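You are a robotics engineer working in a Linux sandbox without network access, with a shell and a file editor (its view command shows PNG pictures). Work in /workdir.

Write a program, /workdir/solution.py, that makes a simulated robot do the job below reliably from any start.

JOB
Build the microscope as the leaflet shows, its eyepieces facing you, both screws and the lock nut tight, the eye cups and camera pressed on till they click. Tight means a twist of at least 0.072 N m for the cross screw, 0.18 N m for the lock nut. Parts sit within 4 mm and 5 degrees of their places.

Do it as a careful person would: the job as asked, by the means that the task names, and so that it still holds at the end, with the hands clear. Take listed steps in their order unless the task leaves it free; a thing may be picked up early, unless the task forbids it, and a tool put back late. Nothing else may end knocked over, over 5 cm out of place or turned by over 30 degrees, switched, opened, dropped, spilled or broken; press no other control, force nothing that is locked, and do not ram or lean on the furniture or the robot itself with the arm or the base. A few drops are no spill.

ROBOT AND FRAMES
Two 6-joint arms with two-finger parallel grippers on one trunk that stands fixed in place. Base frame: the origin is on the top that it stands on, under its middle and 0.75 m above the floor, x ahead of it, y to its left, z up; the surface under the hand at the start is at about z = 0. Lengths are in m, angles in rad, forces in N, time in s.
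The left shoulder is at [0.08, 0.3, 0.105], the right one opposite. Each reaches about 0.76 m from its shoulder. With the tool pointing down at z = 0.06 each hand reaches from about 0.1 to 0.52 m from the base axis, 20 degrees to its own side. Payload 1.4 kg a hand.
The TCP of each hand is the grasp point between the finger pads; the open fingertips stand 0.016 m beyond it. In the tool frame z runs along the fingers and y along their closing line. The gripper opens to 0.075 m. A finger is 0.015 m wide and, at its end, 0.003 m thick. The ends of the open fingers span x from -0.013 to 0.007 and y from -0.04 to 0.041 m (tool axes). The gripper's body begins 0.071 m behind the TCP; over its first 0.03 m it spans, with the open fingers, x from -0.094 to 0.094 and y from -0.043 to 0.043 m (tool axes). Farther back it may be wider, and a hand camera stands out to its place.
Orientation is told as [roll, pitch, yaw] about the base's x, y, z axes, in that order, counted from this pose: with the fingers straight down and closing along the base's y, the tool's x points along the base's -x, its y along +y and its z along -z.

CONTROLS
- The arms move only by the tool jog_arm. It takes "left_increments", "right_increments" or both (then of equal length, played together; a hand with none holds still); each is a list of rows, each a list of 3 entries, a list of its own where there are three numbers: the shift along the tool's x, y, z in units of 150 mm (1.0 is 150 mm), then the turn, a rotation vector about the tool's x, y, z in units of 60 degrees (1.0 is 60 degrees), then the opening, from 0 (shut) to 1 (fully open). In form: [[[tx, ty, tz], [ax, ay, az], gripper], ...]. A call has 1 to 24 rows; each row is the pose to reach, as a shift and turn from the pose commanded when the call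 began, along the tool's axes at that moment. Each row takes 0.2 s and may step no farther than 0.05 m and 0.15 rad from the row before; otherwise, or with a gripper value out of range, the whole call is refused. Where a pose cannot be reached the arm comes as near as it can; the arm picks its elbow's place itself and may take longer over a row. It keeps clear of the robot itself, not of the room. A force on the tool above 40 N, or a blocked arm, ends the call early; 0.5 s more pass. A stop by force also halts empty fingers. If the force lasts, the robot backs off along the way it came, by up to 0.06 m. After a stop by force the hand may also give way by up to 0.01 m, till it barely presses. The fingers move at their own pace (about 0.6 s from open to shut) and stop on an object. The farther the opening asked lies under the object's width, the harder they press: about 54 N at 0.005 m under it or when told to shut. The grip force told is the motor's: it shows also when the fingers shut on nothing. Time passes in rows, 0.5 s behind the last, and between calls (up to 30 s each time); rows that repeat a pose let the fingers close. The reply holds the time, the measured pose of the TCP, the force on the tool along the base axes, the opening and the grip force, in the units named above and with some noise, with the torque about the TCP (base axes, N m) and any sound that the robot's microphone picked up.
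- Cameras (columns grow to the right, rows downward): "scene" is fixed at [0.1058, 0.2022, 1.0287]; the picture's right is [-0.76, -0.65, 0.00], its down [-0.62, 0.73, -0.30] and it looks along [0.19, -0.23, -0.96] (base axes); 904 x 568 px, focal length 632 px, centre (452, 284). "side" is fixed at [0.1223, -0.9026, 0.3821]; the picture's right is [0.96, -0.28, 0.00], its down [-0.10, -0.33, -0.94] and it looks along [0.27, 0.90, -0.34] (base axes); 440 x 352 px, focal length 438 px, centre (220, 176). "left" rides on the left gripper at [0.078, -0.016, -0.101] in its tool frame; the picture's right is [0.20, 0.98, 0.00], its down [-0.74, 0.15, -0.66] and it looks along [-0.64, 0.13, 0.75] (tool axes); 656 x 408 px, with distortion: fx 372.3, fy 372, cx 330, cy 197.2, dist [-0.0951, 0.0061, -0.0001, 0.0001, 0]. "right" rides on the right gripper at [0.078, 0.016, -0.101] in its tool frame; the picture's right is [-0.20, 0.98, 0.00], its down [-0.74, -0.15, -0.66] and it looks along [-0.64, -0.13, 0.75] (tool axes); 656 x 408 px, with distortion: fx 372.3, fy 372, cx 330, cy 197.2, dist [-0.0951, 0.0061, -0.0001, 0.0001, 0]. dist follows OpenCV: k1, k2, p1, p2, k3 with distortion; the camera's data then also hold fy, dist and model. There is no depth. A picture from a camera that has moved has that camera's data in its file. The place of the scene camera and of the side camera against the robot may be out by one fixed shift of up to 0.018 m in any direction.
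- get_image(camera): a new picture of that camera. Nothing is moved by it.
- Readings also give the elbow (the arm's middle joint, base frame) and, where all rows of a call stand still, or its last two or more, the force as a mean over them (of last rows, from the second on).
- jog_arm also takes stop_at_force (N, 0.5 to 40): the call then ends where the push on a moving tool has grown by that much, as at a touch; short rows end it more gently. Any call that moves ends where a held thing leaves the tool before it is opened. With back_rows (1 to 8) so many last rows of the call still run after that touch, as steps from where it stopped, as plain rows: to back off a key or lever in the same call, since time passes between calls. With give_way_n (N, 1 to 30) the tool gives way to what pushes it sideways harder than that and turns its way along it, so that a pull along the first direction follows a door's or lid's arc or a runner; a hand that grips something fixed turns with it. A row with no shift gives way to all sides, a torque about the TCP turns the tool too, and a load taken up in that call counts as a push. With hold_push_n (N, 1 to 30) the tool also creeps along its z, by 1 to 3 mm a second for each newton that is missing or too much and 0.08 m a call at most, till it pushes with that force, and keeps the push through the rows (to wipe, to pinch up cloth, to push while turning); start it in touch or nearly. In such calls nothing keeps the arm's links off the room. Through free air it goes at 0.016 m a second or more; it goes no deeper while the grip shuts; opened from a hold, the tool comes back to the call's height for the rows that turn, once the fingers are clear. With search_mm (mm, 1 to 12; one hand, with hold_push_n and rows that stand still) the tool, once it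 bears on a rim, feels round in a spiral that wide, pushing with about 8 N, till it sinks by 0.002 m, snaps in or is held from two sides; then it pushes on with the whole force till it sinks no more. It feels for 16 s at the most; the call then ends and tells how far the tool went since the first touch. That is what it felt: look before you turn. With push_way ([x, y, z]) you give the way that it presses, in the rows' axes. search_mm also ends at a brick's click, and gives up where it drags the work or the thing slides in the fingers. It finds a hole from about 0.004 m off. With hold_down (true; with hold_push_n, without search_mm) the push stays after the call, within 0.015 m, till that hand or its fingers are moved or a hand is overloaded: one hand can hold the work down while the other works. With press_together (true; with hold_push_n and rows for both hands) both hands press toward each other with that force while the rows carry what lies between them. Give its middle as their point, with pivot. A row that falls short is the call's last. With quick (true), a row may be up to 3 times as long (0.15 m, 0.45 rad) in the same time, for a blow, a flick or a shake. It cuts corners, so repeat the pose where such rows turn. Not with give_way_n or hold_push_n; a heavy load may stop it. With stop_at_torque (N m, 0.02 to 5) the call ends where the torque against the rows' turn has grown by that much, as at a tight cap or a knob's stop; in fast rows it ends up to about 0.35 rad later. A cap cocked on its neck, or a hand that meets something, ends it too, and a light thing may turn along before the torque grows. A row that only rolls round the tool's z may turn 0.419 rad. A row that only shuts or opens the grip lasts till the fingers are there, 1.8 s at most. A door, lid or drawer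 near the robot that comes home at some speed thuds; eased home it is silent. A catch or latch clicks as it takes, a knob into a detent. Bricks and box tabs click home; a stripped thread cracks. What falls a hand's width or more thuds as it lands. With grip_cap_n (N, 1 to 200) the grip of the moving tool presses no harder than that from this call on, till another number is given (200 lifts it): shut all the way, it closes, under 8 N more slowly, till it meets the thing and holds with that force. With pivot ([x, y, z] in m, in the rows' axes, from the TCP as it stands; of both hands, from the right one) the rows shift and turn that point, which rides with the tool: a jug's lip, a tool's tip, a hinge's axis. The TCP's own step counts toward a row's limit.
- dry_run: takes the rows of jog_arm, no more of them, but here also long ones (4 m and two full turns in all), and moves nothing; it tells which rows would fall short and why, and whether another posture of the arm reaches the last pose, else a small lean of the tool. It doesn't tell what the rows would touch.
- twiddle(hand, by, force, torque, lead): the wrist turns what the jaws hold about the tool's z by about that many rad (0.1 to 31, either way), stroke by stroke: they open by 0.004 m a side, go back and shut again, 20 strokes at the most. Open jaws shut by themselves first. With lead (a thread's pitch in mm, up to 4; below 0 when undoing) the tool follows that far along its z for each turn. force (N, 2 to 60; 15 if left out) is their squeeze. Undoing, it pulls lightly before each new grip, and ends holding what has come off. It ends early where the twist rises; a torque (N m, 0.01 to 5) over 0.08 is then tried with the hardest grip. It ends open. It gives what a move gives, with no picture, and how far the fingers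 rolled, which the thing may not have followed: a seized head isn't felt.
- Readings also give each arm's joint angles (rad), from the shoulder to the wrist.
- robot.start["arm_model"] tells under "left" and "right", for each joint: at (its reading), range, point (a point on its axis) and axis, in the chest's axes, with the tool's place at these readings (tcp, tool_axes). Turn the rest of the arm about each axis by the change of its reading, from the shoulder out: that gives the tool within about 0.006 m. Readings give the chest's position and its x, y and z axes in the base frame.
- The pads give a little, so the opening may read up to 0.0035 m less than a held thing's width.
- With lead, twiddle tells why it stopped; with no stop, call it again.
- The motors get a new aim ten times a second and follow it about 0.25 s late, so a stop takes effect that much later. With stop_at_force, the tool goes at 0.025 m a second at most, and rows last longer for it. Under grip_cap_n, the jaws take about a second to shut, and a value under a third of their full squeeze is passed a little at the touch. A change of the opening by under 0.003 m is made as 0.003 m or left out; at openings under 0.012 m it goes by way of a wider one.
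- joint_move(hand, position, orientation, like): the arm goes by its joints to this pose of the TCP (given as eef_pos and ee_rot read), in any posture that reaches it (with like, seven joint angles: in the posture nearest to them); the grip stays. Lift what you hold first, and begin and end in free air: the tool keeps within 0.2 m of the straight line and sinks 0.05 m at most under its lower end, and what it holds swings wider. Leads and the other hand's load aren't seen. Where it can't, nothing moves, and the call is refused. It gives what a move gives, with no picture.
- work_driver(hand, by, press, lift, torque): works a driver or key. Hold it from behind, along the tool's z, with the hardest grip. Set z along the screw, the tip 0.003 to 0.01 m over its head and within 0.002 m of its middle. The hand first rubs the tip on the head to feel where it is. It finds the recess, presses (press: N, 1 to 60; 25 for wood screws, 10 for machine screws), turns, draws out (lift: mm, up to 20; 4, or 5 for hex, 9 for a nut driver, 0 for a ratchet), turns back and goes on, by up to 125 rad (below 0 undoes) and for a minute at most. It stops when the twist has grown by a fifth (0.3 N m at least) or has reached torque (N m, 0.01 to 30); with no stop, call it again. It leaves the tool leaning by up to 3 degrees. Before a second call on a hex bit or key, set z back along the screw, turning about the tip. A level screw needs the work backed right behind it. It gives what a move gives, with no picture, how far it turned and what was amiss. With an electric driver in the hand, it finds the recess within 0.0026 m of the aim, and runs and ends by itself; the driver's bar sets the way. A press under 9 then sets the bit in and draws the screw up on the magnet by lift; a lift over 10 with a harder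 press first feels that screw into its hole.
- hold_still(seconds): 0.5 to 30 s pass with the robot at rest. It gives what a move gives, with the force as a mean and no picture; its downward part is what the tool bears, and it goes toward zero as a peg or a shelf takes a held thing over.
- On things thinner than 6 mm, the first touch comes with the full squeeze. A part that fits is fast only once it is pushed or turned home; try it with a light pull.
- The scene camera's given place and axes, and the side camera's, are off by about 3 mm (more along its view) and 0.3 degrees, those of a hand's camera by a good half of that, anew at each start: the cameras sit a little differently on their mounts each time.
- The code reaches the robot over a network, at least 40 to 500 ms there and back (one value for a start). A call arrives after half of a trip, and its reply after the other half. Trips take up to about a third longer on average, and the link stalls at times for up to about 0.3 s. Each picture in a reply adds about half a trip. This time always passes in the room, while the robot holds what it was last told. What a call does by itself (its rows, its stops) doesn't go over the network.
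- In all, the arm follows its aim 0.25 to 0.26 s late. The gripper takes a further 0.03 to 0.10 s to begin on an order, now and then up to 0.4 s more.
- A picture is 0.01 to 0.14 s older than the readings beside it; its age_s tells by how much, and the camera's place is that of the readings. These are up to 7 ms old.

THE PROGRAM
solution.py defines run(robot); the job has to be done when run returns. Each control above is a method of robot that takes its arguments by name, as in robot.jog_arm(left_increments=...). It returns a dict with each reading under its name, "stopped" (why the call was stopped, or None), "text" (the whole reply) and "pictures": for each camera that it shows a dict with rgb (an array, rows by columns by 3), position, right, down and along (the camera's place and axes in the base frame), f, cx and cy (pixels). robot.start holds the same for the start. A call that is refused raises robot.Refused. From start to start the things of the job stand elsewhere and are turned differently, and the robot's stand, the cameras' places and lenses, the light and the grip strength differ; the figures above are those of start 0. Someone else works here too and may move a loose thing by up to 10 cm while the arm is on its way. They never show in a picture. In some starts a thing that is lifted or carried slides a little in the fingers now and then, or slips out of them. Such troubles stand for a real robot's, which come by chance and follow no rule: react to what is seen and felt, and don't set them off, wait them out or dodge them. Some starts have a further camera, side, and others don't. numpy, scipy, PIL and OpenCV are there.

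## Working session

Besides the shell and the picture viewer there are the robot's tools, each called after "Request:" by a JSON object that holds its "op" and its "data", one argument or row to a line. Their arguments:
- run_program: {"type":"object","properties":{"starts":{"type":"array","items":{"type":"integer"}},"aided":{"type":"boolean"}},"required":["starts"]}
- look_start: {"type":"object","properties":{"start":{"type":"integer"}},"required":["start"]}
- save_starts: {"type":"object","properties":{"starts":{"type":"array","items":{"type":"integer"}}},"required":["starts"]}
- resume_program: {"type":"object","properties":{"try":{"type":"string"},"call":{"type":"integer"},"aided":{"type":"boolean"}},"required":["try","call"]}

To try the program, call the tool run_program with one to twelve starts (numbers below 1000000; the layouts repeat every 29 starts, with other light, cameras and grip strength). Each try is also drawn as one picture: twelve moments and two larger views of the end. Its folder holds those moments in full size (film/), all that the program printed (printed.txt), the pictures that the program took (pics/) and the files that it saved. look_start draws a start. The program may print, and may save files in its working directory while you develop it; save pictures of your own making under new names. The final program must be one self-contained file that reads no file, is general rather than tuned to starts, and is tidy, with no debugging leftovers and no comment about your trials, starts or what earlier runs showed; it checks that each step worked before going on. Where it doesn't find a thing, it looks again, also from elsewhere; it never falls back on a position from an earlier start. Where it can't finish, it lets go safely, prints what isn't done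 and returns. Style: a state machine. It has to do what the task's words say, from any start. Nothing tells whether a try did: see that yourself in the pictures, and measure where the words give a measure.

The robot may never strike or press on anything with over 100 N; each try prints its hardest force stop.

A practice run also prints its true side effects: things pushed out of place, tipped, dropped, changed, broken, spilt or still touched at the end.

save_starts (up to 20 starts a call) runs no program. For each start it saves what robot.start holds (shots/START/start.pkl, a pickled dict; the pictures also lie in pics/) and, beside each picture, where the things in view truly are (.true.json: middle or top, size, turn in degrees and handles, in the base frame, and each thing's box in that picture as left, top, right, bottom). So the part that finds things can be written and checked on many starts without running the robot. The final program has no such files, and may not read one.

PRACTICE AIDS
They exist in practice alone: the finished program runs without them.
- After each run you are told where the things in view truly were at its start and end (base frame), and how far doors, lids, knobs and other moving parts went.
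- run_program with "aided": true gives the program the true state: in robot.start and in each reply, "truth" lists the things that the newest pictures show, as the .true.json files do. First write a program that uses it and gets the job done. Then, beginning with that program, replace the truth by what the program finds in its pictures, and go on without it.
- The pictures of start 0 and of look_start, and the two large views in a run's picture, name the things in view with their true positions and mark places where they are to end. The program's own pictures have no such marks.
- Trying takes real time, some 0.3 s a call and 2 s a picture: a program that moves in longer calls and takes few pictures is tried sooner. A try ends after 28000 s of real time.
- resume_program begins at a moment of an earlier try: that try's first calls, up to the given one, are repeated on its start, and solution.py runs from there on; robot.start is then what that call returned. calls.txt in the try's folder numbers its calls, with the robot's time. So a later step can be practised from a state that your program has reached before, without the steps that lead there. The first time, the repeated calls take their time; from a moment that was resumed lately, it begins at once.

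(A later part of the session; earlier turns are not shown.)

```bash
cd /workdir; cat src/a_geom.py src/b_shape.py src/c_parts.py
```

```text
import copy
import math

import cv2
import numpy as np

MM = 1e-3
DEG = math.pi / 180


# ---------------------------------------------------------------------------------------------
# Poses are 4 x 4 matrices.

def rotation(v):
    return cv2.Rodrigues(np.array(v, float))[0]


def rotvec(R):
    v = np.array([R[2, 1] - R[1, 2], R[0, 2] - R[2, 0], R[1, 0] - R[0, 1]]) / 2
    sine, cosine = np.linalg.norm(v), (R[0, 0] + R[1, 1] + R[2, 2] - 1) / 2
    if sine < 1e-4 and cosine < 0:
        return cv2.Rodrigues(np.array(R[:3, :3]))[0].ravel()
    return v * math.atan2(sine, cosine) / sine if sine > 1e-12 else v


def pose(p=(0, 0, 0), R=None):
    T = np.eye(4)
    T[:3, 3] = p
    if R is not None:
        T[:3, :3] = R
    return T


def shift(x, y, z):
    return pose((x, y, z))


def mm(x, y, z):
    return pose((x * MM, y * MM, z * MM))


def rx(a):
    c, s = math.cos(a), math.sin(a)
    return np.array([[1, 0, 0, 0], [0, c, -s, 0], [0, s, c, 0], [0, 0, 0, 1]])


def ry(a):
    c, s = math.cos(a), math.sin(a)
    return np.array([[c, 0, s, 0], [0, 1, 0, 0], [-s, 0, c, 0], [0, 0, 0, 1]])


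def rz(a):
    c, s = math.cos(a), math.sin(a)
    return np.array([[c, -s, 0, 0], [s, c, 0, 0], [0, 0, 1, 0], [0, 0, 0, 1]])


def inv(T):
    return pose(-T[:3, :3].T @ T[:3, 3], T[:3, :3].T)


def apply(T, points):
    return np.asarray(points) @ T[:3, :3].T + T[:3, 3]


def moved(T, balls):
    """Rows of x, y, z and radius, carried by a pose."""
    return np.hstack([apply(T, balls[:, :3]), balls[:, 3:]])


def nudge(x):
    """The pose made of a shift x[:3] and a rotation vector x[3:]."""
    return pose(x[:3], rotation(x[3:]))


def twist(T):
    """The inverse of nudge."""
    return np.r_[T[:3, 3], rotvec(T)]


def adjoint(T):
    """Carries small motions from the frame T into the frame that T is given in."""
    R, (x, y, z) = T[:3, :3], T[:3, 3]
    A = np.zeros((6, 6))
    A[:3, :3] = A[3:, 3:] = R
    A[:3, 3:] = np.array([[0, -z, y], [z, 0, -x], [-y, x, 0]]) @ R
    return A


def between(A, B, share):
    return A @ nudge(twist(inv(A) @ B) * share)


def unit(v):
    return v / np.maximum(np.linalg.norm(v, axis=-1, keepdims=True), 1e-12)


def norm(v):
    return float(np.linalg.norm(v))


def wrap(a, period=2 * math.pi):
    return (a + period / 2) % period - period / 2


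def yaw_of(T):
    return math.atan2(T[1, 0] - T[0, 1], T[0, 0] + T[1, 1])


def angle_between(a, b):
    return math.atan2(norm(np.cross(a, b)), float(np.dot(a, b)))


def turn_onto(a, b):
    """The least rotation that takes the direction a to the direction b."""
    return pose(R=rotation(unit(np.cross(a, b)) * angle_between(a, b)))


def about(point, T):
    """The rotation T carried out about a point."""
    return pose(point) @ T @ pose(-np.asarray(point))


def spread(metres, degrees):
    """A covariance of shifts and turns, from one or three deviations for each."""
    return np.diag(np.r_[np.broadcast_to(metres, 3), np.broadcast_to(degrees, 3) * DEG] ** 2)
from a_geom import *
# ---------------------------------------------------------------------------------------------
# Shapes are made of boxes and tubes.

WOOD, WHITE, BLACK, GREY, STEEL, RED, BLUE, YELLOW, LENS, PAPER, PINE = range(11)
ALBEDO = np.array([(160, 120, 75), (195, 195, 180), (48, 46, 45), (85, 87, 88), (140, 135, 125),
                   (160, 40, 30), (30, 70, 140), (210, 175, 50), (30, 55, 80), (185, 180, 165),
                   (175, 140, 80)], float)
CORNERS = np.array([(x, y, z) for x in (-1, 1) for y in (-1, 1) for z in (-1, 1)])
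WALL_SHADE = np.array([0.74, 0.68, 0.62])


class Solid:
    """A box or a tube along z, perhaps with a hole through it. Sizes are given in millimetres."""

    def __init__(self, colour, z, box=None, d=None, hole=None, bore=None, at=(0, 0), frame=None,
                 bevel=0.0, corner=0.0, weight=1.0, ends=(1, -1)):
        self.colour, self.bevel, self.weight, self.ends = colour, bevel * MM, weight, ends
        self.T = (np.eye(4) if frame is None else frame) @ mm(at[0], at[1], (z[0] + z[1]) / 2)
        self.back = inv(self.T)
        self.height = (z[1] - z[0]) * MM / 2
        self.round = box is None
        self.outer = np.array((d, d) if self.round else box) * MM / 2
        hole = (bore, bore) if bore else hole
        self.inner = None if hole is None else np.array(hole) * MM / 2
        self.corner = self.outer[0] if self.round else corner * MM
        self.counts = {}
        rim = self.outer * (np.c_[np.cos(np.arange(16) * math.pi / 8), np.sin(np.arange(16) * math.pi / 8)] if self.round else CORNERS[::2, :2])
        self.corners = apply(self.T, [(*p, z) for p in rim for z in (-self.height, self.height)])

    def count(self, key, value):
        return self.counts.setdefault(key, int(round(value)))

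    def span(self, o, d, half):
        """Where rays enter and leave the endless prism with these half sizes."""
        if self.round:
            a, b = np.maximum(d[:, 0] ** 2 + d[:, 1] ** 2, 1e-12), d[:, :2] @ o[:2]
            square = b * b - a * (o[:2] @ o[:2] - half[0] ** 2)
            root, met = np.sqrt(np.abs(square)), square > 0
            near, far = (-b - root) / a, (-b + root) / a
        else:
            t0, t1 = (-half - o[:2]) / d[:, :2], (half - o[:2]) / d[:, :2]
            near, far = np.minimum(t0, t1), np.maximum(t0, t1)
            near, far = np.maximum(near[:, 0], near[:, 1]), np.minimum(far[:, 0], far[:, 1])
            met = near < far
        return np.where(met, near, np.inf), np.where(met, far, -np.inf)

    def hit(self, eye, rays):
        """The depth at which rays meet the solid, and the face: 0 an end, 1 or 2 a wall, 5 or 6 inside."""
        o, d = apply(self.back, eye), rays @ self.T[:3, :3] + 1e-12
        enter, leave = self.span(o, d, self.outer)
        z0, z1 = (-self.height - o[2]) / d[:, 2], (self.height - o[2]) / d[:, 2]
        cap = np.minimum(z0, z1)
        t, far = np.maximum(enter, cap), np.minimum(leave, np.maximum(z0, z1))
        face, half = (enter > cap).astype(int), self.outer
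        if self.inner is not None:
            enter, leave = self.span(o, d, self.inner)
            inside = (t > enter) & (t < leave)
            t, face = np.where(inside, leave, t), np.where(inside, 5, face)
            half = np.where(inside[:, None], self.inner, self.outer)
        t = np.where((t < far) & (t > 0), t, np.inf)
        if not self.round:
            p = np.abs(o[:2] + d[:, :2] * np.minimum(t, 9)[:, None])
            if self.corner > 2 * MM:
                over = np.maximum(p - self.outer + self.corner, 0)
                t = np.where((face == 0) & (np.hypot(over[:, 0], over[:, 1]) > self.corner), np.inf, t)
            p = p / half
            face = face + ((face > 0) & (p[:, 1] > p[:, 0]))
        return t, face

    def distance(self, points):
        """The distance from points to the solid; below 0 inside."""
        p = np.abs(apply(self.back, points))
        z = p[:, 2] - self.height
        if self.round:
            r = np.hypot(p[:, 0], p[:, 1])
            side = r - self.corner if self.inner is None else np.maximum(r - self.corner, self.inner[0] - r)
        else:
            x, y = (p[:, :2] - self.outer + self.corner).T
            side = np.hypot(np.maximum(x, 0), np.maximum(y, 0)) + np.minimum(np.maximum(x, y), 0) - self.corner
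        return np.hypot(np.maximum(side, 0), np.maximum(z, 0)) + np.minimum(np.maximum(side, z), 0)

    def skin(self, step):
        """Points over the outer walls and the ends."""
        P = self.rim(self.outer, self.corner, step, "skin")[0]
        zs = np.linspace(-self.height, self.height, int(2 * self.height / step) + 2)
        return apply(self.T, [(*p, z) for p in P for z in zs] + [(0, 0, zs[0]), (0, 0, zs[-1])])

    def rim(self, half, corner, step, key):
        """Points and outward normals round a rounded rectangle."""
        points, normals, core = [], [], half - corner
        for k, n in enumerate(np.array([(1.0, 0), (0, 1), (-1, 0), (0, -1)])):
            t = np.array([-n[1], n[0]])
            length = abs(core @ t)
            m = self.count((key, k % 2), 2 * length / step)
            points += [n * abs(half @ n) + t * length * ((2 * i + 1) / m - 1) for i in range(m)]
            normals += [n] * m
            m = self.count(key, max(1.57 * corner / step, 3) if self.round or corner > 2 * MM else 0)
            for a in (k + (np.arange(m) + 0.5) / max(m, 1)) * math.pi / 2:
                normals.append(np.array([math.cos(a), math.sin(a)]))
                points.append(core * np.sign(n + t) + normals[-1] * corner)
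        return np.array(points), np.array(normals)

    def edges(self, step):
        """Rows of a point, the normals of its two faces and the bevel, along the sharp edges."""
        rims = [(self.outer, self.corner, 1)]
        if self.inner is not None:
            rims.append((self.inner, self.inner[0] if self.round else 0.0, -1))
        rows = []
        for half, corner, sign in rims:
            P, N = self.rim(half, corner, step, sign)
            one = np.ones((len(P), 1))
            for up in self.ends:
                rows.append(np.hstack([P, up * self.height * one, sign * N, 0 * one, 0 * N, up * one,
                                       self.bevel * (sign > 0) * one]))
        if not self.round:
            m = self.count("z", max(2 * self.height / step, 1))
            rows.append([[sx * self.outer[0], sy * self.outer[1], self.height * ((2 * i + 1) / m - 1),
                          sx, 0, 0, 0, sy, 0, max(self.corner, self.bevel)]
                         for sx in (1, -1) for sy in (1, -1) for i in range(m)])
        rows, R = np.vstack(rows), self.T[:3, :3]
        return np.hstack([apply(self.T, rows[:, :3]), rows[:, 3:6] @ R.T, rows[:, 6:9] @ R.T, rows[:, 9:]])

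    def limbs(self, eye, step):
        """Points and tangents of the two lines along which a tube's wall turns away from the eye."""
        o, r, length = apply(self.back, eye), self.corner, max(self.height - self.bevel, 0)
        m = self.count("z", 2 * length / step)
        spread = math.acos(r / max(math.hypot(o[0], o[1]), 1.001 * r))
        a = np.repeat(math.atan2(o[1], o[0]) + np.array([spread, -spread]), m)
        z = np.tile(length * ((2 * np.arange(m) + 1) / max(m, 1) - 1), 2)
        return apply(self.T, np.c_[r * np.cos(a), r * np.sin(a), z]), np.tile(self.T[:3, 2], (2 * m, 1))


class Shape:
    """A rigid body made of solids, with samples every step millimetres along their edges."""

    def __init__(self, solids, step=1.5):
        self.solids, self.step = solids, step * MM
        rows = [solid.edges(self.step) for solid in solids]
        self.owner = np.repeat(np.arange(len(solids)), [len(r) for r in rows])
        self.rows = np.vstack(rows)
        corners = np.vstack([solid.corners for solid in solids])
        self.low, self.high = corners.min(0), corners.max(0)
        self.centre = (self.low + self.high) / 2
        self.radius = np.linalg.norm(corners - self.centre, axis=1).max()

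    def distance(self, points):
        return np.min([solid.distance(points) for solid in self.solids], 0)

    def outline(self, eye):
        """Edge points, tangents, owning solids and weights as seen from eye."""
        P, n1, n2, bevel = self.rows[:, :3], self.rows[:, 3:6], self.rows[:, 6:9], self.rows[:, 9:]
        view, tangent = unit(eye - P), np.cross(n1, n2)
        front1, front2 = (n1 * view).sum(1) > 0, (n2 * view).sum(1) > 0
        crease = front1 & front2
        out = unit(np.cross(tangent, view))
        out *= np.sign((out * (n1 + n2)).sum(1))[:, None]
        out[crease] = unit(n1 + n2)[crease]
        weight = (front1 | front2) * np.where(crease, np.where(bevel[:, 0] > 2.5 * MM, 0.0, 0.7), 1.0)
        pieces = [(P + bevel * (out - n1 - n2), tangent, self.owner, weight)]
        for i, solid in enumerate(self.solids):
            if solid.round:
                P, tangent = solid.limbs(eye, self.step)
                pieces.append((P, tangent, np.full(len(P), i), np.ones(len(P))))
        P, tangent, owner, weight = (np.concatenate(x) for x in zip(*pieces))
        return P, tangent, owner, weight * np.array([solid.weight for solid in self.solids])[owner]


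def cast(bodies, rays):
    """What camera rays meet first of the (shape, pose in the camera) pairs.

    Gives the depth, and rows of body, solid, face and colour."""
    depth, what = np.full(len(rays), np.inf), np.tile([-1, -1, 0, WOOD], (len(rays), 1))
    length = np.linalg.norm(rays, axis=1)
    for k, (shape, T) in enumerate(bodies):
        c = apply(T, shape.centre)
        near = np.flatnonzero(c @ c - (rays @ c / length) ** 2 < (shape.radius + MM) ** 2)
        if len(near) == 0:
            continue
        eye, local = inv(T)[:3, 3], rays[near] @ T[:3, :3]
        for i, solid in enumerate(shape.solids):
            t, face = solid.hit(eye, local)
            front = t < depth[near] - 1e-5
            j = near[front]
            depth[j], what[j] = t[front], (k, i, 0, solid.colour)
            what[j, 2] = face[front]
    return depth, what
from b_shape import *
# ---------------------------------------------------------------------------------------------
# The kit. Each part stands on its z = 0; its front is toward -y.

UP = np.array([0.0, 0, 1])
DOWN = np.diag([-1.0, 1, -1, 1])
LEANS = (0, 10, 20, 27, 33, 39, 45, 51, 57, 64, 72)


class Grip:
    """The tool's pose in a part's frame, and the width between the pads."""

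    def __init__(self, T, width, cost, lean):
        self.T, self.width, self.cost, self.lean = T, width, cost, lean


def pinch(point, headings, width, cost=0.0, spots=((-1, 6),), leans=LEANS):
    """Grips that close on a point of a part. A heading is the way the fingers lean; they close across it.

    A spot is the place (x, z) on the pads, in the tool frame, that meets the point."""
    return [Grip(mm(*point) @ rz(heading * DEG) @ ry(-lean * DEG) @ DOWN @ rz(flip) @ mm(-x, 0, -z), width * MM,
                 cost + 0.01 * z, lean)
            for heading in headings for lean in leans for flip in (0, math.pi) for x, z in spots]


class Kind:
    """A kind of thing: its shape, how many turns leave it alike (0: all), its mass and its grips.

    gap is how near the fingers may come to other things when they take it."""

    def __init__(self, name, solids, folds, mass=0.0, grips=(), step=1.5, squeeze=200, rests=(np.eye(4),), gap=0.8):
        self.name, self.shape, self.folds, self.mass, self.gap = name, Shape(solids, step), folds, mass, gap * MM
        self.grips, self.squeeze, self.rests, self.colour = list(grips), squeeze, rests, solids[0].colour
        self.colours = [2 * solid.colour + side for solid in solids[:2] for side in (0, 1)]
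        self.turns = [rz(2 * math.pi * k / (folds or 24)) for k in range(folds or 24)]
        self.skin = np.vstack([solid.skin(6 * self.shape.step) for solid in solids])
        self.sizes = np.array([0.12 if self.colour in (STEEL, PINE) else 0.55, 2.0]) * self.shape.radius


def dots(z, d, x, y=0):
    """A pair of dark holes in a face."""
    return [Solid(BLACK, (z - 1, z + 0.05), d=d, at=(s * x, y), weight=3, ends=(1,)) for s in (1, -1)]


def sleeve(colour, height):
    return Solid(colour, (0, height), box=(36, 32), hole=(24.5, 20.5), bevel=0.6)


SIDES, ENDS, ROUND = (90, -90), (0, 180), range(0, 360, 30)
TIPS = ((0, 12), (4, 12.5), (-3, 12.5))
OCULAR = mm(0, -50, 52) @ rx(45 * DEG)

BASE = Kind("base", [
    Solid(WHITE, (2.7, 18), box=(160, 200), corner=10.5, bevel=1.1),
    Solid(WHITE, (18, 21), d=69.5, bore=60.4, at=(0, -30), weight=0.5),
    Solid(WHITE, (18, 21), box=(91, 47), hole=(84.4, 40.3), at=(0, 60), weight=0.5), *dots(18, 4.2, 32, 60),
    *(Solid(GREY, (18, 28.8), d=5, at=(x, -6), bevel=1) for x in (46, -46))], 1, 1.0, step=2.5)
DISC = Kind("stage disc", [Solid(BLACK, (0, 7), d=60, bevel=0.5), Solid(BLACK, (2, 3), d=60.1, ends=(1,))], 0, 0.03,
            pinch((0, 0, 5.5), [0], 60, spots=((0, 13.7), (4, 14), (-3, 14))))
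CLIP = Kind("stage clip", [
    Solid(STEEL, (0, 17), d=12, bevel=0.4), Solid(BLACK, (16, 17.05), d=4.8, weight=2, ends=(1,)),
    Solid(STEEL, (7.4, 8.2), box=(29, 8.1), at=(19.5, 0), ends=(1,))], 1, 0.01,
    pinch((0, 0, 11), ENDS, 12, spots=((0, 9),)) + pinch((0, 0, 14), ROUND, 12, 0.3, TIPS[:1]), step=1)
COLUMN = Kind("column", [
    Solid(STEEL, (0, 6), box=(84, 40), bevel=0.3, ends=(1,)), Solid(STEEL, (6, 165.5), box=(24, 20), bevel=0.4),
    Solid(STEEL, (165.5, 178.6), d=7.5, bevel=0.8), *dots(6, 5.2, 32)], 2, 0.4,
    [g for z, cost in ((150, 1.2), (115, 0.9), (80, 0.2), (50, 0))
     for g in pinch((0, 0, z), [0], 20, cost) + pinch((0, 0, z), [90], 24, cost)], step=2)
SCREW = Kind("screw", [Solid(STEEL, (0, 15), d=5, bevel=0.6), Solid(STEEL, (15, 18.6), d=8.6, bevel=0.8)], 0, 0.004,
             pinch((0, 0, 16.7), [0], 8.6, spots=((0, 13), (4, 13.5), (-3, 13.5)), leans=LEANS + (83.5,)),
             step=0.8, rests=[mm(0, 0, 2.5) @ ry(83.5 * DEG)], gap=-0.3)
LONG = Kind("long spacer", [sleeve(BLACK, 70)], 2, 0.06,
            [g for z in (58, 45) for g in pinch((0, 0, z), [0], 32) + pinch((0, 0, z), [90], 36)])
LAMP = Kind("ring lamp", [
    sleeve(GREY, 20), Solid(GREY, (0, 13.5), box=(22, 32), at=(0, -31.5), bevel=0.5),
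    Solid(GREY, (0, 16), d=90, bore=56, at=(0, -90), bevel=0.5),
    Solid(YELLOW, (15, 16.1), d=78, bore=68, at=(0, -90), weight=0.6)], 1, 0.15,
    pinch((0, -31, 8), SIDES, 22, spots=((-1, 10), (-3, 10))) + pinch((0, -6, 11), SIDES, 36, 0.3), step=2)
SHORT = Kind("short spacer", [sleeve(RED, 20)], 2, 0.02,
             pinch((0, 0, 13), [0], 32, spots=((-1, 9),)) + pinch((0, 0, 13), [90], 36, spots=((-1, 9),)))
FOCUS = Kind("focus arm", [
    sleeve(WHITE, 50), Solid(WHITE, (0, 46), box=(38, 39), at=(0, -36.7), bevel=3),
    Solid(WHITE, (0, 15.8), d=64, bore=51, at=(0, -90), bevel=0.5),
    *(Solid(BLACK, (18.8, 33), d=32.4, frame=mm(0, -36.8, 24.3) @ ry(a * DEG), bevel=1) for a in SIDES)], 1, 0.25,
    pinch((0, -37, 27), SIDES, 66, spots=((-1, 4),)) + pinch((0, -2, 38), SIDES, 36, 0.2))
NUT = Kind("lock nut", [Solid(BLACK, (0, 17), d=32.3, bevel=1)], 0, 0.02, pinch((0, 0, 9), [0], 32, spots=((0, 11),)))
BARREL = Kind("zoom barrel", [
    Solid(BLACK, (0, 43.7), d=49.3, bevel=1), Solid(WHITE, (43.7, 56), d=58.3, bevel=0.5),
    Solid(BLACK, (56, 74.2), d=58.6, bevel=0.3), Solid(WHITE, (74.2, 91.5), d=58.3, bevel=2),
    Solid(STEEL, (91.5, 101.8), d=35.8, bevel=1), Solid(LENS, (101, 101.9), d=23.7, ends=(1,))], 0, 0.3,
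    pinch((0, 0, 78), [0], 58))
HEAD = Kind("binocular head", [
    Solid(WHITE, (0, 37.8), box=(56.5, 52.5), bevel=2), Solid(STEEL, (37.8, 47.7), d=20, at=(0, 8), bevel=1),
    Solid(WHITE, (-48, -28), box=(92, 27), frame=OCULAR, bevel=2),
    *(Solid(BLACK, (-28, 0), d=28.2, bore=23.6, at=(x, 0), frame=OCULAR, bevel=0.3) for x in (31, -31))], 1, 0.25,
    pinch((0, 12, 27), SIDES, 56) + pinch((0, 8, 43.5), ROUND, 20, 0.5, TIPS[:1]))
EYEPIECE = Kind("eyepiece", [
    Solid(STEEL, (0, 20), d=23, bevel=0.6), Solid(BLACK, (20, 44.3), d=27.6, bevel=1.2),
    Solid(YELLOW, (25.2, 27.8), d=27.9, weight=0.5), Solid(LENS, (43, 44.5), d=18, ends=(1,))], 0, 0.03,
    pinch((0, 0, 34), [0], 27.6))
CUP = Kind("eye cup", [Solid(BLUE, (0, 16), d=34, bore=27.7, bevel=1), Solid(BLUE, (10, 12), d=28.6, bore=19.6)], 0, 0.01,
           pinch((0, 0, 9), [0], 34, spots=((0, 10),)))
TUBE = Kind("camera tube", [Solid(STEEL, (0, 33.7), d=30, bevel=1), Solid(BLACK, (33.7, 41), d=21.6, bevel=1)], 0, 0.04,
            pinch((0, 0, 23), [0], 30))
CAMERA = Kind("camera", [
    Solid(BLUE, (0, 8), d=32), Solid(BLUE, (8, 44.5), box=(40.6, 40.6), bevel=2),
    Solid(BLACK, (43, 44.6), box=(15.8, 5.7), weight=2, ends=(1,))], 2, 0.05, pinch((0, 0, 30), (0, 90), 40))

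BLOCK = Kind("wooden block", [Solid(PINE, (0, 11.3), box=(64, 24), bevel=0.4), *dots(11.3, 4.9, 18)], 2)
LEAFLET = Kind("leaflet", [Solid(PAPER, (0, 297), box=(2, 420), frame=ry(30 * DEG)),
                           Solid(PAPER, (0, 1.5), box=(150, 420), at=(80, 0), weight=0)], 1, step=6)
STAND = Shape([Solid(BLACK, (0, 40), d=120), Solid(BLACK, (0, 900), d=50)], 50)
ARM_FOOT = Shape([Solid(BLACK, (0, 22), box=(80, 204)), Solid(BLACK, (0, 150), d=110)], 50)


class Step:
    """A part's place on another one, how deep it goes into or over it, and how far short the hand may let go."""

    def __init__(self, name, kind, carrier, seat, depth, finish="set", short=0.0):
        self.name, self.kind, self.carrier, self.seat = name, kind, carrier, seat
        self.depth, self.finish, self.short = depth * MM, finish, short * MM


SWING = math.atan2(24, 46)
STEPS = [
    Step("stage disc", DISC, "base", mm(0, -30, 18), 3, short=1.5),
    Step("left clip", CLIP, "base", mm(-46, -6, 18) @ rz(-SWING), 11),
    Step("right clip", CLIP, "base", mm(46, -6, 18) @ rz(math.pi + SWING), 11),
    Step("column", COLUMN, "base", mm(0, 60, 18), 3),
    Step("left screw", SCREW, "base", mm(-32, 60, 9), 15, "screw", 7),
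    Step("right screw", SCREW, "base", mm(32, 60, 9), 15, "screw", 7),
    Step("long spacer", LONG, "column", mm(0, 0, 6), 159.5),
    Step("ring lamp", LAMP, "column", mm(0, 0, 76), 89.5),
    Step("short spacer", SHORT, "column", mm(0, 0, 96), 69.5),
    Step("focus arm", FOCUS, "column", mm(0, 0, 116), 49.5),
    Step("lock nut", NUT, "column", mm(0, 0, 166), 11.5, "screw", 11),
    Step("zoom barrel", BARREL, "focus arm", mm(0, -90, -28), 44),
    Step("binocular head", HEAD, "focus arm", mm(0, -90, 63.7), 10),
    Step("left eyepiece", EYEPIECE, "binocular head", OCULAR @ mm(-31, 0, -20), 20),
    Step("right eyepiece", EYEPIECE, "binocular head", OCULAR @ mm(31, 0, -20), 20),
    Step("left eye cup", CUP, "binocular head", OCULAR @ mm(-31, 0, 16), 8, "click"),
    Step("right eye cup", CUP, "binocular head", OCULAR @ mm(31, 0, 16), 8, "click"),
    Step("camera tube", TUBE, "binocular head", mm(0, 8, 37.8), 10),
    Step("camera", CAMERA, "binocular head", mm(0, 8, 71.5), 7.5, "click"),
]
```

```bash
cd /workdir; cat src/d_picture.py src/e_kin.py
```

```text
from c_parts import *
# ---------------------------------------------------------------------------------------------
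# Pictures, and how a shape's edges are matched to them.


def camera_pose(data):
    u, _, v = np.linalg.svd(np.array([data["right"], data["down"], data["along"]], float).T)
    return pose(data["position"], u @ v)


class Picture:
    def __init__(self, data):
        self.rgb = np.asarray(data["rgb"])
        self.f = np.array([data["f"], data.get("fy", data["f"])], float)
        self.c = np.array([data["cx"], data["cy"]], float) - 0.5
        self.k = np.zeros(2) if data.get("dist") is None else np.array(data["dist"][:2], float)
        self.image = cv2.GaussianBlur(self.rgb.astype(np.float32), (0, 0), 0.7)
        self.free = np.zeros(self.rgb.shape[:2], np.uint8)
        self.free[2:-2, 2:-2] = 1
        self.slopes = {}

    def project(self, P):
        x = P[..., :2] / np.maximum(P[..., 2:], 1e-3)
        r = np.minimum((x * x).sum(-1, keepdims=True), 2.5)
        return x * (1 + self.k[0] * r + self.k[1] * r * r) * self.f + self.c

    def rays(self, uv):
        x = bent = (np.asarray(uv, float) - self.c) / self.f
        for _ in range(5 if self.k.any() else 0):
            r = (x * x).sum(-1, keepdims=True)
            x = bent / (1 + self.k[0] * r + self.k[1] * r * r)
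        return np.concatenate([x, np.ones_like(x[..., :1])], -1)

    def sample(self, image, uv, how=cv2.INTER_LINEAR):
        uv = np.asarray(uv, np.float32)
        if uv.ndim == 2:
            pieces = [self.sample(image, uv[None, k:k + 30000], how)[0] for k in range(0, len(uv), 30000)]
            return np.concatenate(pieces) if pieces else image[0, :0]
        return cv2.remap(image, uv[..., 0], uv[..., 1], how)

    def shows(self, uv):
        return self.sample(self.free, uv, cv2.INTER_NEAREST) > 0

    def cover(self, points, margin, mask):
        """Clears the hull of these points (camera frame) in a mask."""
        points = points[points[:, 2] > 0.01]
        if len(points) > 2:
            hull = cv2.convexHull(np.round(self.project(points)).clip(-9999, 9999).astype(np.int32))
            cv2.fillConvexPoly(mask, hull, 0)
            cv2.polylines(mask, [hull], True, 0, 2 * margin)

    def cover_balls(self, balls):
        balls = balls[(balls[:, 2] > 0.03) & (np.hypot(balls[:, 0], balls[:, 1]) < 1.5 * balls[:, 2])]
        for uv, (_, _, z, radius) in zip(self.project(balls[:, :3]), balls):
            cv2.circle(self.free, (int(uv[0]), int(uv[1])), int((radius + 7 * MM) * self.f[0] / z + 1), 0, -1)

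    def may_show(self, centre, radius):
        reach = (self.c + 40) / self.f * 1.12 * centre[2] + 1.5 * radius
        return centre[2] > 0 and bool((np.abs(centre[:2]) < reach).all())

    def gradients(self, scale):
        if scale not in self.slopes:
            image = cv2.GaussianBlur(self.image, (0, 0), 0.6 * scale)
            gain = self.free[..., None] * (1 + scale / 3) / 8 / (image.mean(-1, keepdims=True) + 40)
            self.slopes[scale] = [cv2.Sobel(image, -1, *d) * gain.astype(np.float32) for d in ((1, 0), (0, 1))]
        return self.slopes[scale]


class Edges:
    """The samples of one body's edges that a picture should show."""

    def __init__(self, picture, bodies, k):
        shape, T = bodies[k]
        P, tangent, owner, weight = shape.outline(inv(T)[:3, 3])
        seen = apply(T, P)
        uv = picture.project(seen)
        along = (picture.project(seen + 1e-4 * tangent @ T[:3, :3].T) - uv) / 1e-4
        weight = weight * np.minimum(np.linalg.norm(along, axis=1) * shape.step / 3, 1.0)
        j = np.flatnonzero((weight > 0) & (seen[:, 2] > 0.02) & picture.shows(uv))
        normal = unit(along[j])[:, ::-1] * [1, -1]
        depth, what = cast(bodies, picture.rays(np.vstack([uv[j] - normal, uv[j] + normal])))
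        depth, what, z = np.minimum(depth, 9).reshape(2, -1), what.reshape(2, -1, 4), seen[j, 2]
        slack = 3 * MM + 5 * z / picture.f[0]
        own = (what[..., 0] == k) & (what[..., 1] == owner[j]) & (np.abs(depth - z) < slack)
        alike = (what[0][:, [0, 2, 3]] == what[1][:, [0, 2, 3]]).all(1) & (np.abs(depth[0] - depth[1]) < slack)
        keep = own.any(0) & (depth.min(0) > z - slack) & ~alike
        self.index = j[keep]
        self.P, self.uv, self.normal = P[self.index], uv[self.index], normal[keep]
        colour = what[:, keep, 3]
        look = ALBEDO[colour] * np.where(what[:, keep, 2:3] > 0, WALL_SHADE, 1.0)
        self.signed = (np.linalg.norm(look[1] - look[0], axis=1) > 45) & (colour != STEEL).all(0)
        self.step = unit(look[1] - look[0])
        self.plain = np.where(colour[0] != colour[1], 1.0, np.where(self.signed, 0.5, 0.25))
        self.weight = weight[self.index] * np.where(self.signed | (colour[0] != colour[1]), 1.0, 0.4)

    def follow(self, picture, T):
        self.uv = picture.project(apply(T, self.P))

    def strength(self, slope, rows=slice(None)):
        """How well colour slopes (samples, places, 3) across the samples suit the edges expected."""
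        size = np.sqrt((slope * slope).sum(-1))
        agree = (slope * self.step[rows, None]).sum(-1) / (size + 1e-6)
        return size * np.where(self.signed[rows, None], np.clip(0.6 + 0.8 * agree, 0.15, 1.0), 1.0)

    def match(self, picture, reach):
        """Offsets in pixels, along the normals, to the likeliest edges, and the trust in each."""
        half = int(4 * reach + 4)
        u = np.arange(-half, half + 1) * 0.5
        line = self.uv[:, None] + u[None, :, None] * self.normal[:, None]
        aside = self.normal[:, None, ::-1] * [1, -1]
        profile = sum(picture.sample(picture.image, line + k * aside) for k in (-1, 0, 1)) / 3
        slope = self.strength(profile[:, 2:] - profile[:, :-2])
        peak = (slope[:, 1:-1] >= slope[:, :-2]) & (slope[:, 1:-1] > slope[:, 2:]) & picture.shows(line[:, 2:-2])
        contrast = slope[:, 1:-1] / (profile[:, 2:-2].mean(-1) + 40)
        k = np.argmax(peak * contrast / (contrast + 0.12) * np.exp(-0.5 * (u[2:-2] / reach) ** 2), 1)
        i = np.arange(len(k))
        a, b, c = slope[i, k], slope[i, k + 1], slope[i, k + 2]
        offset = u[k + 2] + 0.5 * np.clip((a - c) / (2 * (a - 2 * b + c) - 1e-9), -1, 1)
        return offset, peak[i, k] * contrast[i, k] ** 2 / (contrast[i, k] ** 2 + 0.06 ** 2)

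    def scores(self, picture, shifts, scale, most=160):
        """How well the samples lie on edges under each of these shifts in the picture."""
        total = np.cumsum(self.weight)
        rows = np.unique(np.searchsorted(total, (np.arange(most) + 0.5) / most * total[-1]))
        at, n = self.uv[rows, None] + shifts, self.normal[rows, None]
        gx, gy = (picture.sample(g, at) for g in picture.gradients(scale))
        across = self.strength(gx * n[..., :1] + gy * n[..., 1:], rows)
        across = np.maximum(across - np.linalg.norm(gx * n[..., 1:] - gy * n[..., :1], axis=-1), 0)
        return (across / (across + 0.08)).mean(0)

    def jacobian(self, picture, T):
        """How the samples move along their normals as the body shifts and turns in its own axes."""
        seen = apply(T, self.P)
        g = np.stack([((picture.project(seen + d) - self.uv) * self.normal).sum(1) for d in np.eye(3) * 1e-5], 1)
        g = g @ T[:3, :3] / 1e-5
        return np.hstack([g, np.cross(self.P, g)])


class Fit:
    """A body's pose in a camera, fitted to a picture's edges under a prior covariance."""

    def __init__(self, picture, bodies, prior):
        self.picture, self.bodies, self.prior = picture, bodies, prior
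        self.shape, self.guess = bodies[0]
        self.quality, self.misfit, self.x = 0.0, 0.0, np.zeros(6)
        self.edges = Edges(picture, bodies, 0)
        self.amount = self.edges.weight.sum()

    def solve(self):
        results = [self.refine(x, reach) for x, reach in self.candidates()]
        self.quality, self.misfit, self.x, self.H, self.b = max(results, key=lambda r: r[0] - 0.004 * r[1])
        self.T = self.guess @ nudge(self.x)
        return self

    def candidates(self):
        """Searches the prior for starting points: by shifts in the picture and by its widest other mode."""
        edges, picture, prior = self.edges, self.picture, self.prior
        J = edges.jacobian(picture, self.guess)
        bend = (J.T * edges.weight) @ J / self.amount
        if np.trace(bend @ prior) < 1.0:
            return [(self.x, 2.0)]
        middle = edges.P.mean(0)
        moved = np.array([apply(self.guess @ nudge(d), middle) for d in np.eye(7, 6) * 1e-5])
        A = (picture.project(moved[:6]) - picture.project(moved[6])).T / 1e-5
        S = A @ prior @ A.T + 0.25 * np.eye(2)
        K = prior @ A.T @ np.linalg.inv(S)
        root = np.linalg.cholesky(prior - K @ A @ prior + 1e-12 * np.eye(6))
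        size, modes = np.linalg.eigh(root.T @ bend @ root)
        width = np.minimum(3.5 * np.sqrt(np.diag(S)), 70)
        scale = 1 if width.max() < 14 else 2 if width.max() < 36 else 3
        shifts = np.stack(np.meshgrid(*(np.arange(-(w // scale), w // scale + 1) * scale for w in width)), -1)
        shifts = shifts.reshape(-1, 2)
        cost = (shifts @ np.linalg.inv(S) * shifts).sum(1)
        shifts, cost = shifts[cost < 14], cost[cost < 14]
        count = min(int(3 * math.sqrt(size[-1]) / (1.2 * scale)), 5)
        found = []
        for amount in np.arange(-count, count + 1) * 3 / (count + 0.5):
            x = root @ modes[:, -1] * amount
            edges.follow(picture, self.guess @ nudge(x))
            score = edges.scores(picture, shifts, scale) - 0.003 * (cost + amount ** 2)
            found.append((score.max(), x + K @ shifts[score.argmax()]))
        found.sort(key=lambda f: -f[0])
        return [(x, 1.5 + scale + min(math.sqrt(size[-2]), 3)) for _, x in found[:2]]

    def refine(self, x, reach):
        picture, firmness = self.picture, np.linalg.inv(self.prior + 1e-12 * np.eye(6))
        for i, r in enumerate(np.geomspace(reach, 1.1, 3 if reach <= 2 else 5)):
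            T = self.guess @ nudge(x)
            edges = self.edges if reach <= 2 else Edges(picture, [(self.shape, T)] + self.bodies[1:], 0) if i % 3 == 0 else edges
            if edges.weight.sum() < 0.3 * self.amount:
                return 0.0, 0.0, x, np.zeros((6, 6)), np.zeros(6)
            edges.follow(picture, T)
            offset, trust = edges.match(picture, r)
            J, step = edges.jacobian(picture, T), np.zeros(6)
            for _ in range(3):
                weight = trust * edges.weight * 2.5 / r ** 2 / (1 + (2 * (offset - J @ step) / r) ** 2) ** 2
                H, b = (J.T * weight) @ J, (J.T * weight) @ (offset + J @ x)
                step = np.linalg.solve(H + firmness, b) - x
            x = x + step
        hits, counts = trust * (np.abs(offset - J @ step) < 1.1), edges.weight * edges.plain
        return hits @ counts / counts.sum(), x @ firmness @ x, x, H, b

    def information(self):
        """The fit as a measurement, no finer than the models and the lens are."""
        centre = self.shape.centre
        error = 0.1 * MM + 0.12 * norm(apply(self.T, centre)) / self.picture.f[0]
        A = adjoint(pose(centre))
        damping = np.linalg.inv(np.eye(6) + self.H @ A @ spread(error, error / self.shape.radius / DEG) @ A.T)
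        return damping @ self.H, damping @ self.b
from d_picture import *
# ---------------------------------------------------------------------------------------------
# The arms' kinematics. Joints: azimuth, shoulder, elbow, wrist pitch, wrist yaw, roll.

HANDS = ("right", "left")
OTHER = {"right": "left", "left": "right"}
ROOT = {"right": np.array([0.06, -0.3, 0.105]), "left": np.array([0.06, 0.3, 0.105])}
UPPER_ARM, FOREARM, WRIST, HAND, HAND_OFFSET, SHOULDER_OFFSET = 0.264, 0.2522, 0.0739, 0.1666, 0.044, 0.02
ELBOW_BEND = 0.2402
JOINT_LOW = np.array([-2.3, -1.0, 0.45, -1.5359, -1.5359, -2.0595])
JOINT_HIGH = np.array([2.3, 2.0595, 2.75, 1.5359, 1.5359, 2.0595])
MOUNT = {"right": nudge([0.0777, 0.0161, -0.101, -0.5147, -0.633, 1.690])}
MOUNT["left"] = np.diag([1, -1, 1, 1]) @ MOUNT["right"] @ np.diag([-1, 1, 1, 1])


def links(hand, q):
    """The frames of the turret, upper arm, forearm, wrist link, hand and tool."""
    turret = pose(ROOT[hand]) @ rz(q[0])
    upper = turret @ shift(SHOULDER_OFFSET, 0, 0) @ ry(q[1])
    fore = upper @ shift(0, 0, UPPER_ARM) @ ry(q[2] - ELBOW_BEND)
    wrist = fore @ shift(0, 0, FOREARM) @ ry(q[3] + ELBOW_BEND)
    palm = wrist @ shift(0, 0, WRIST) @ rx(-q[4])
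    return turret, upper, fore, wrist, palm, palm @ rz(q[5]) @ shift(HAND_OFFSET, 0, HAND)


def forward(hand, q):
    return links(hand, q)[5]


def joint_motions(hand, q):
    """The tool's small motion, in its own axes, for a turn of each joint."""
    frames = links(hand, q)
    back = inv(frames[5])
    axes = ((0, 5, 1), (1, 4, 1), (2, 4, 1), (3, 4, 1), (4, 3, -1), (4, 5, 1))
    return np.stack([sign * adjoint(back @ frames[link])[:, axis] for link, axis, sign in axes], 1)


def wrist_place(hand, T):
    return T[:3, 3] - HAND * T[:3, 2] - HAND_OFFSET * T[:3, 0] - ROOT[hand]


def wrist_azimuth(hand, T):
    return math.atan2(*wrist_place(hand, T)[1::-1])


def inverse(hand, T):
    """The joint angles for a tool pose, or None where it is too far."""
    x, y, z = wrist_place(hand, T)
    azimuth = math.atan2(y, x)
    local = rz(-azimuth) @ T
    yaw = math.asin(max(-1.0, min(1.0, local[1, 2])))
    pitch = wrap(math.atan2(local[0, 2], local[2, 2]) - 2.5) + 2.5
    r, h = math.hypot(x, y) - SHOULDER_OFFSET - WRIST * math.sin(pitch), z - WRIST * math.cos(pitch)
    cosine = (r * r + h * h - UPPER_ARM ** 2 - FOREARM ** 2) / (2 * UPPER_ARM * FOREARM)
    if abs(cosine) > 1:
        return None
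    bend = math.acos(cosine)
    shoulder = math.atan2(r, h) - math.atan2(FOREARM * math.sin(bend), UPPER_ARM + FOREARM * cosine)
    rolled = rx(yaw) @ ry(-pitch) @ local
    elbow = bend + ELBOW_BEND
    return np.array([azimuth, shoulder, elbow, pitch - shoulder - elbow, yaw, math.atan2(rolled[1, 0], rolled[0, 0])])


def joint_room(q):
    """How far the joints are from their nearest limit."""
    return -1.0 if q is None else float(min((q - JOINT_LOW).min(), (JOINT_HIGH - q).min()))


def told_pose(reply, hand):
    roll, pitch, yaw = reply[hand + "_ee_rot"]
    return pose(reply[hand + "_eef_pos"]) @ rz(yaw) @ ry(pitch) @ rx(roll) @ DOWN


def finger_hulls(hand, opening):
    """Convex pieces of the gripper that the hand's camera sees, in the tool frame."""
    tip = [(7.5, 0, 16), (7.5, 2.5, 16), (-6, 0, 17), (-6, 2.5, 17), (7.5, 6.3, -10), (7.5, 0.5, -10), (-24, 0, -10)]
    blade = [(7.5, 6.3, -10), (7.5, 0.5, -10), (-24, 0, -10), (-60, 0, -52), (7, 3, -52), (6.5, 24, -49),
             (6, 24.2, -59), (6, 24, -75), (6, 3, -75), (-60, 0, -75)]
    rack = [(x, y, z) for x in (6.5, -8) for y in (24, -35) for z in (-59.5, -80)]
    rail = [(x, y, z) for x in (3, -45) for y in (-52, 52) for z in (-67, -85)]
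    side = -1 if hand == "right" else 1
    pieces = [(np.array(piece) * MM + [0, opening / 2, 0]) * [1, s, 1] for piece in (tip, blade) for s in (1, -1)]
    return pieces + [(np.array(rack) * MM + [0, opening / 2, 0]) * [1, side, 1], np.array(rail) * MM]


def grid(xs, ys, zs):
    return np.stack(np.meshgrid(xs, ys, zs), -1).reshape(-1, 3)


def finger_points():
    """Points over the finger on the side of +y, its inner face at y = 0."""
    points = []
    for z in (16, 12, 7, 1, -6, -14, -23, -32, -41, -50, -59):
        back, thick = np.interp(-z, (-16, 58), (-6, -94)), np.interp(-z, (-16, 50), (3, 24))
        xs = np.linspace(7, back, max(int((7 - back) / (5 if z > -10 else 9)), 2) + 1)
        points += [(x, 0, z) for x in xs] + [(x, thick, z) for x in xs]
    return np.array(points) * MM


def hand_balls(hand, opening):
    """Rows of x, y, z and radius for the two fingers, then for the rest of the hand, in the tool frame."""
    finger = np.c_[FINGER + (0, opening / 2, 0), np.maximum(-FINGER[:, 2], 0) * 0.03]
    return np.vstack([finger, finger * (1, -1, 1, 1), PALM[hand]])


def palm_balls(hand):
    """Rows of x, y, z and radius that cover the gripper's body and its camera, in the tool frame."""
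    side = 1 if hand == "right" else -1
    rail = [(*p, 10) for p in grid(np.linspace(-84, -3, 7), np.linspace(-43, 43, 7), (-69, -80))]
    motor = [(-44, 0, z, 36) for z in (-105, -130, -155)]
    camera = [(x, 16 * side, z, r) for x, z, r in ((78, -101, 17), (85, -109, 17), (58, -110, 11), (42, -112, 11), (26, -112, 11), (10, -112, 11))]
    return np.array(rail + motor + camera) * MM


def arm_balls(frames):
    """Rows of x, y, z and radius that cover the upper arm, the forearm and the wrist."""
    _, upper, fore, wrist, palm, _ = frames
    places = np.array([T[:3, 3] for T in (upper, fore, wrist, palm)])
    return np.c_[np.vstack([ARM_SHARES @ places, apply(palm, (-0.065, 0, 0))]), ARM_RADII]


FINGER = finger_points()
PALM = {hand: palm_balls(hand) for hand in HANDS}
ARM_SHARES = np.array([np.roll((1 - s, s, 0, 0), k) for k, n in enumerate((5, 6, 2)) for s in np.arange(1, n + 1) / n])
ARM_RADII = np.array([0.055] * 11 + [0.045] * 3)
```

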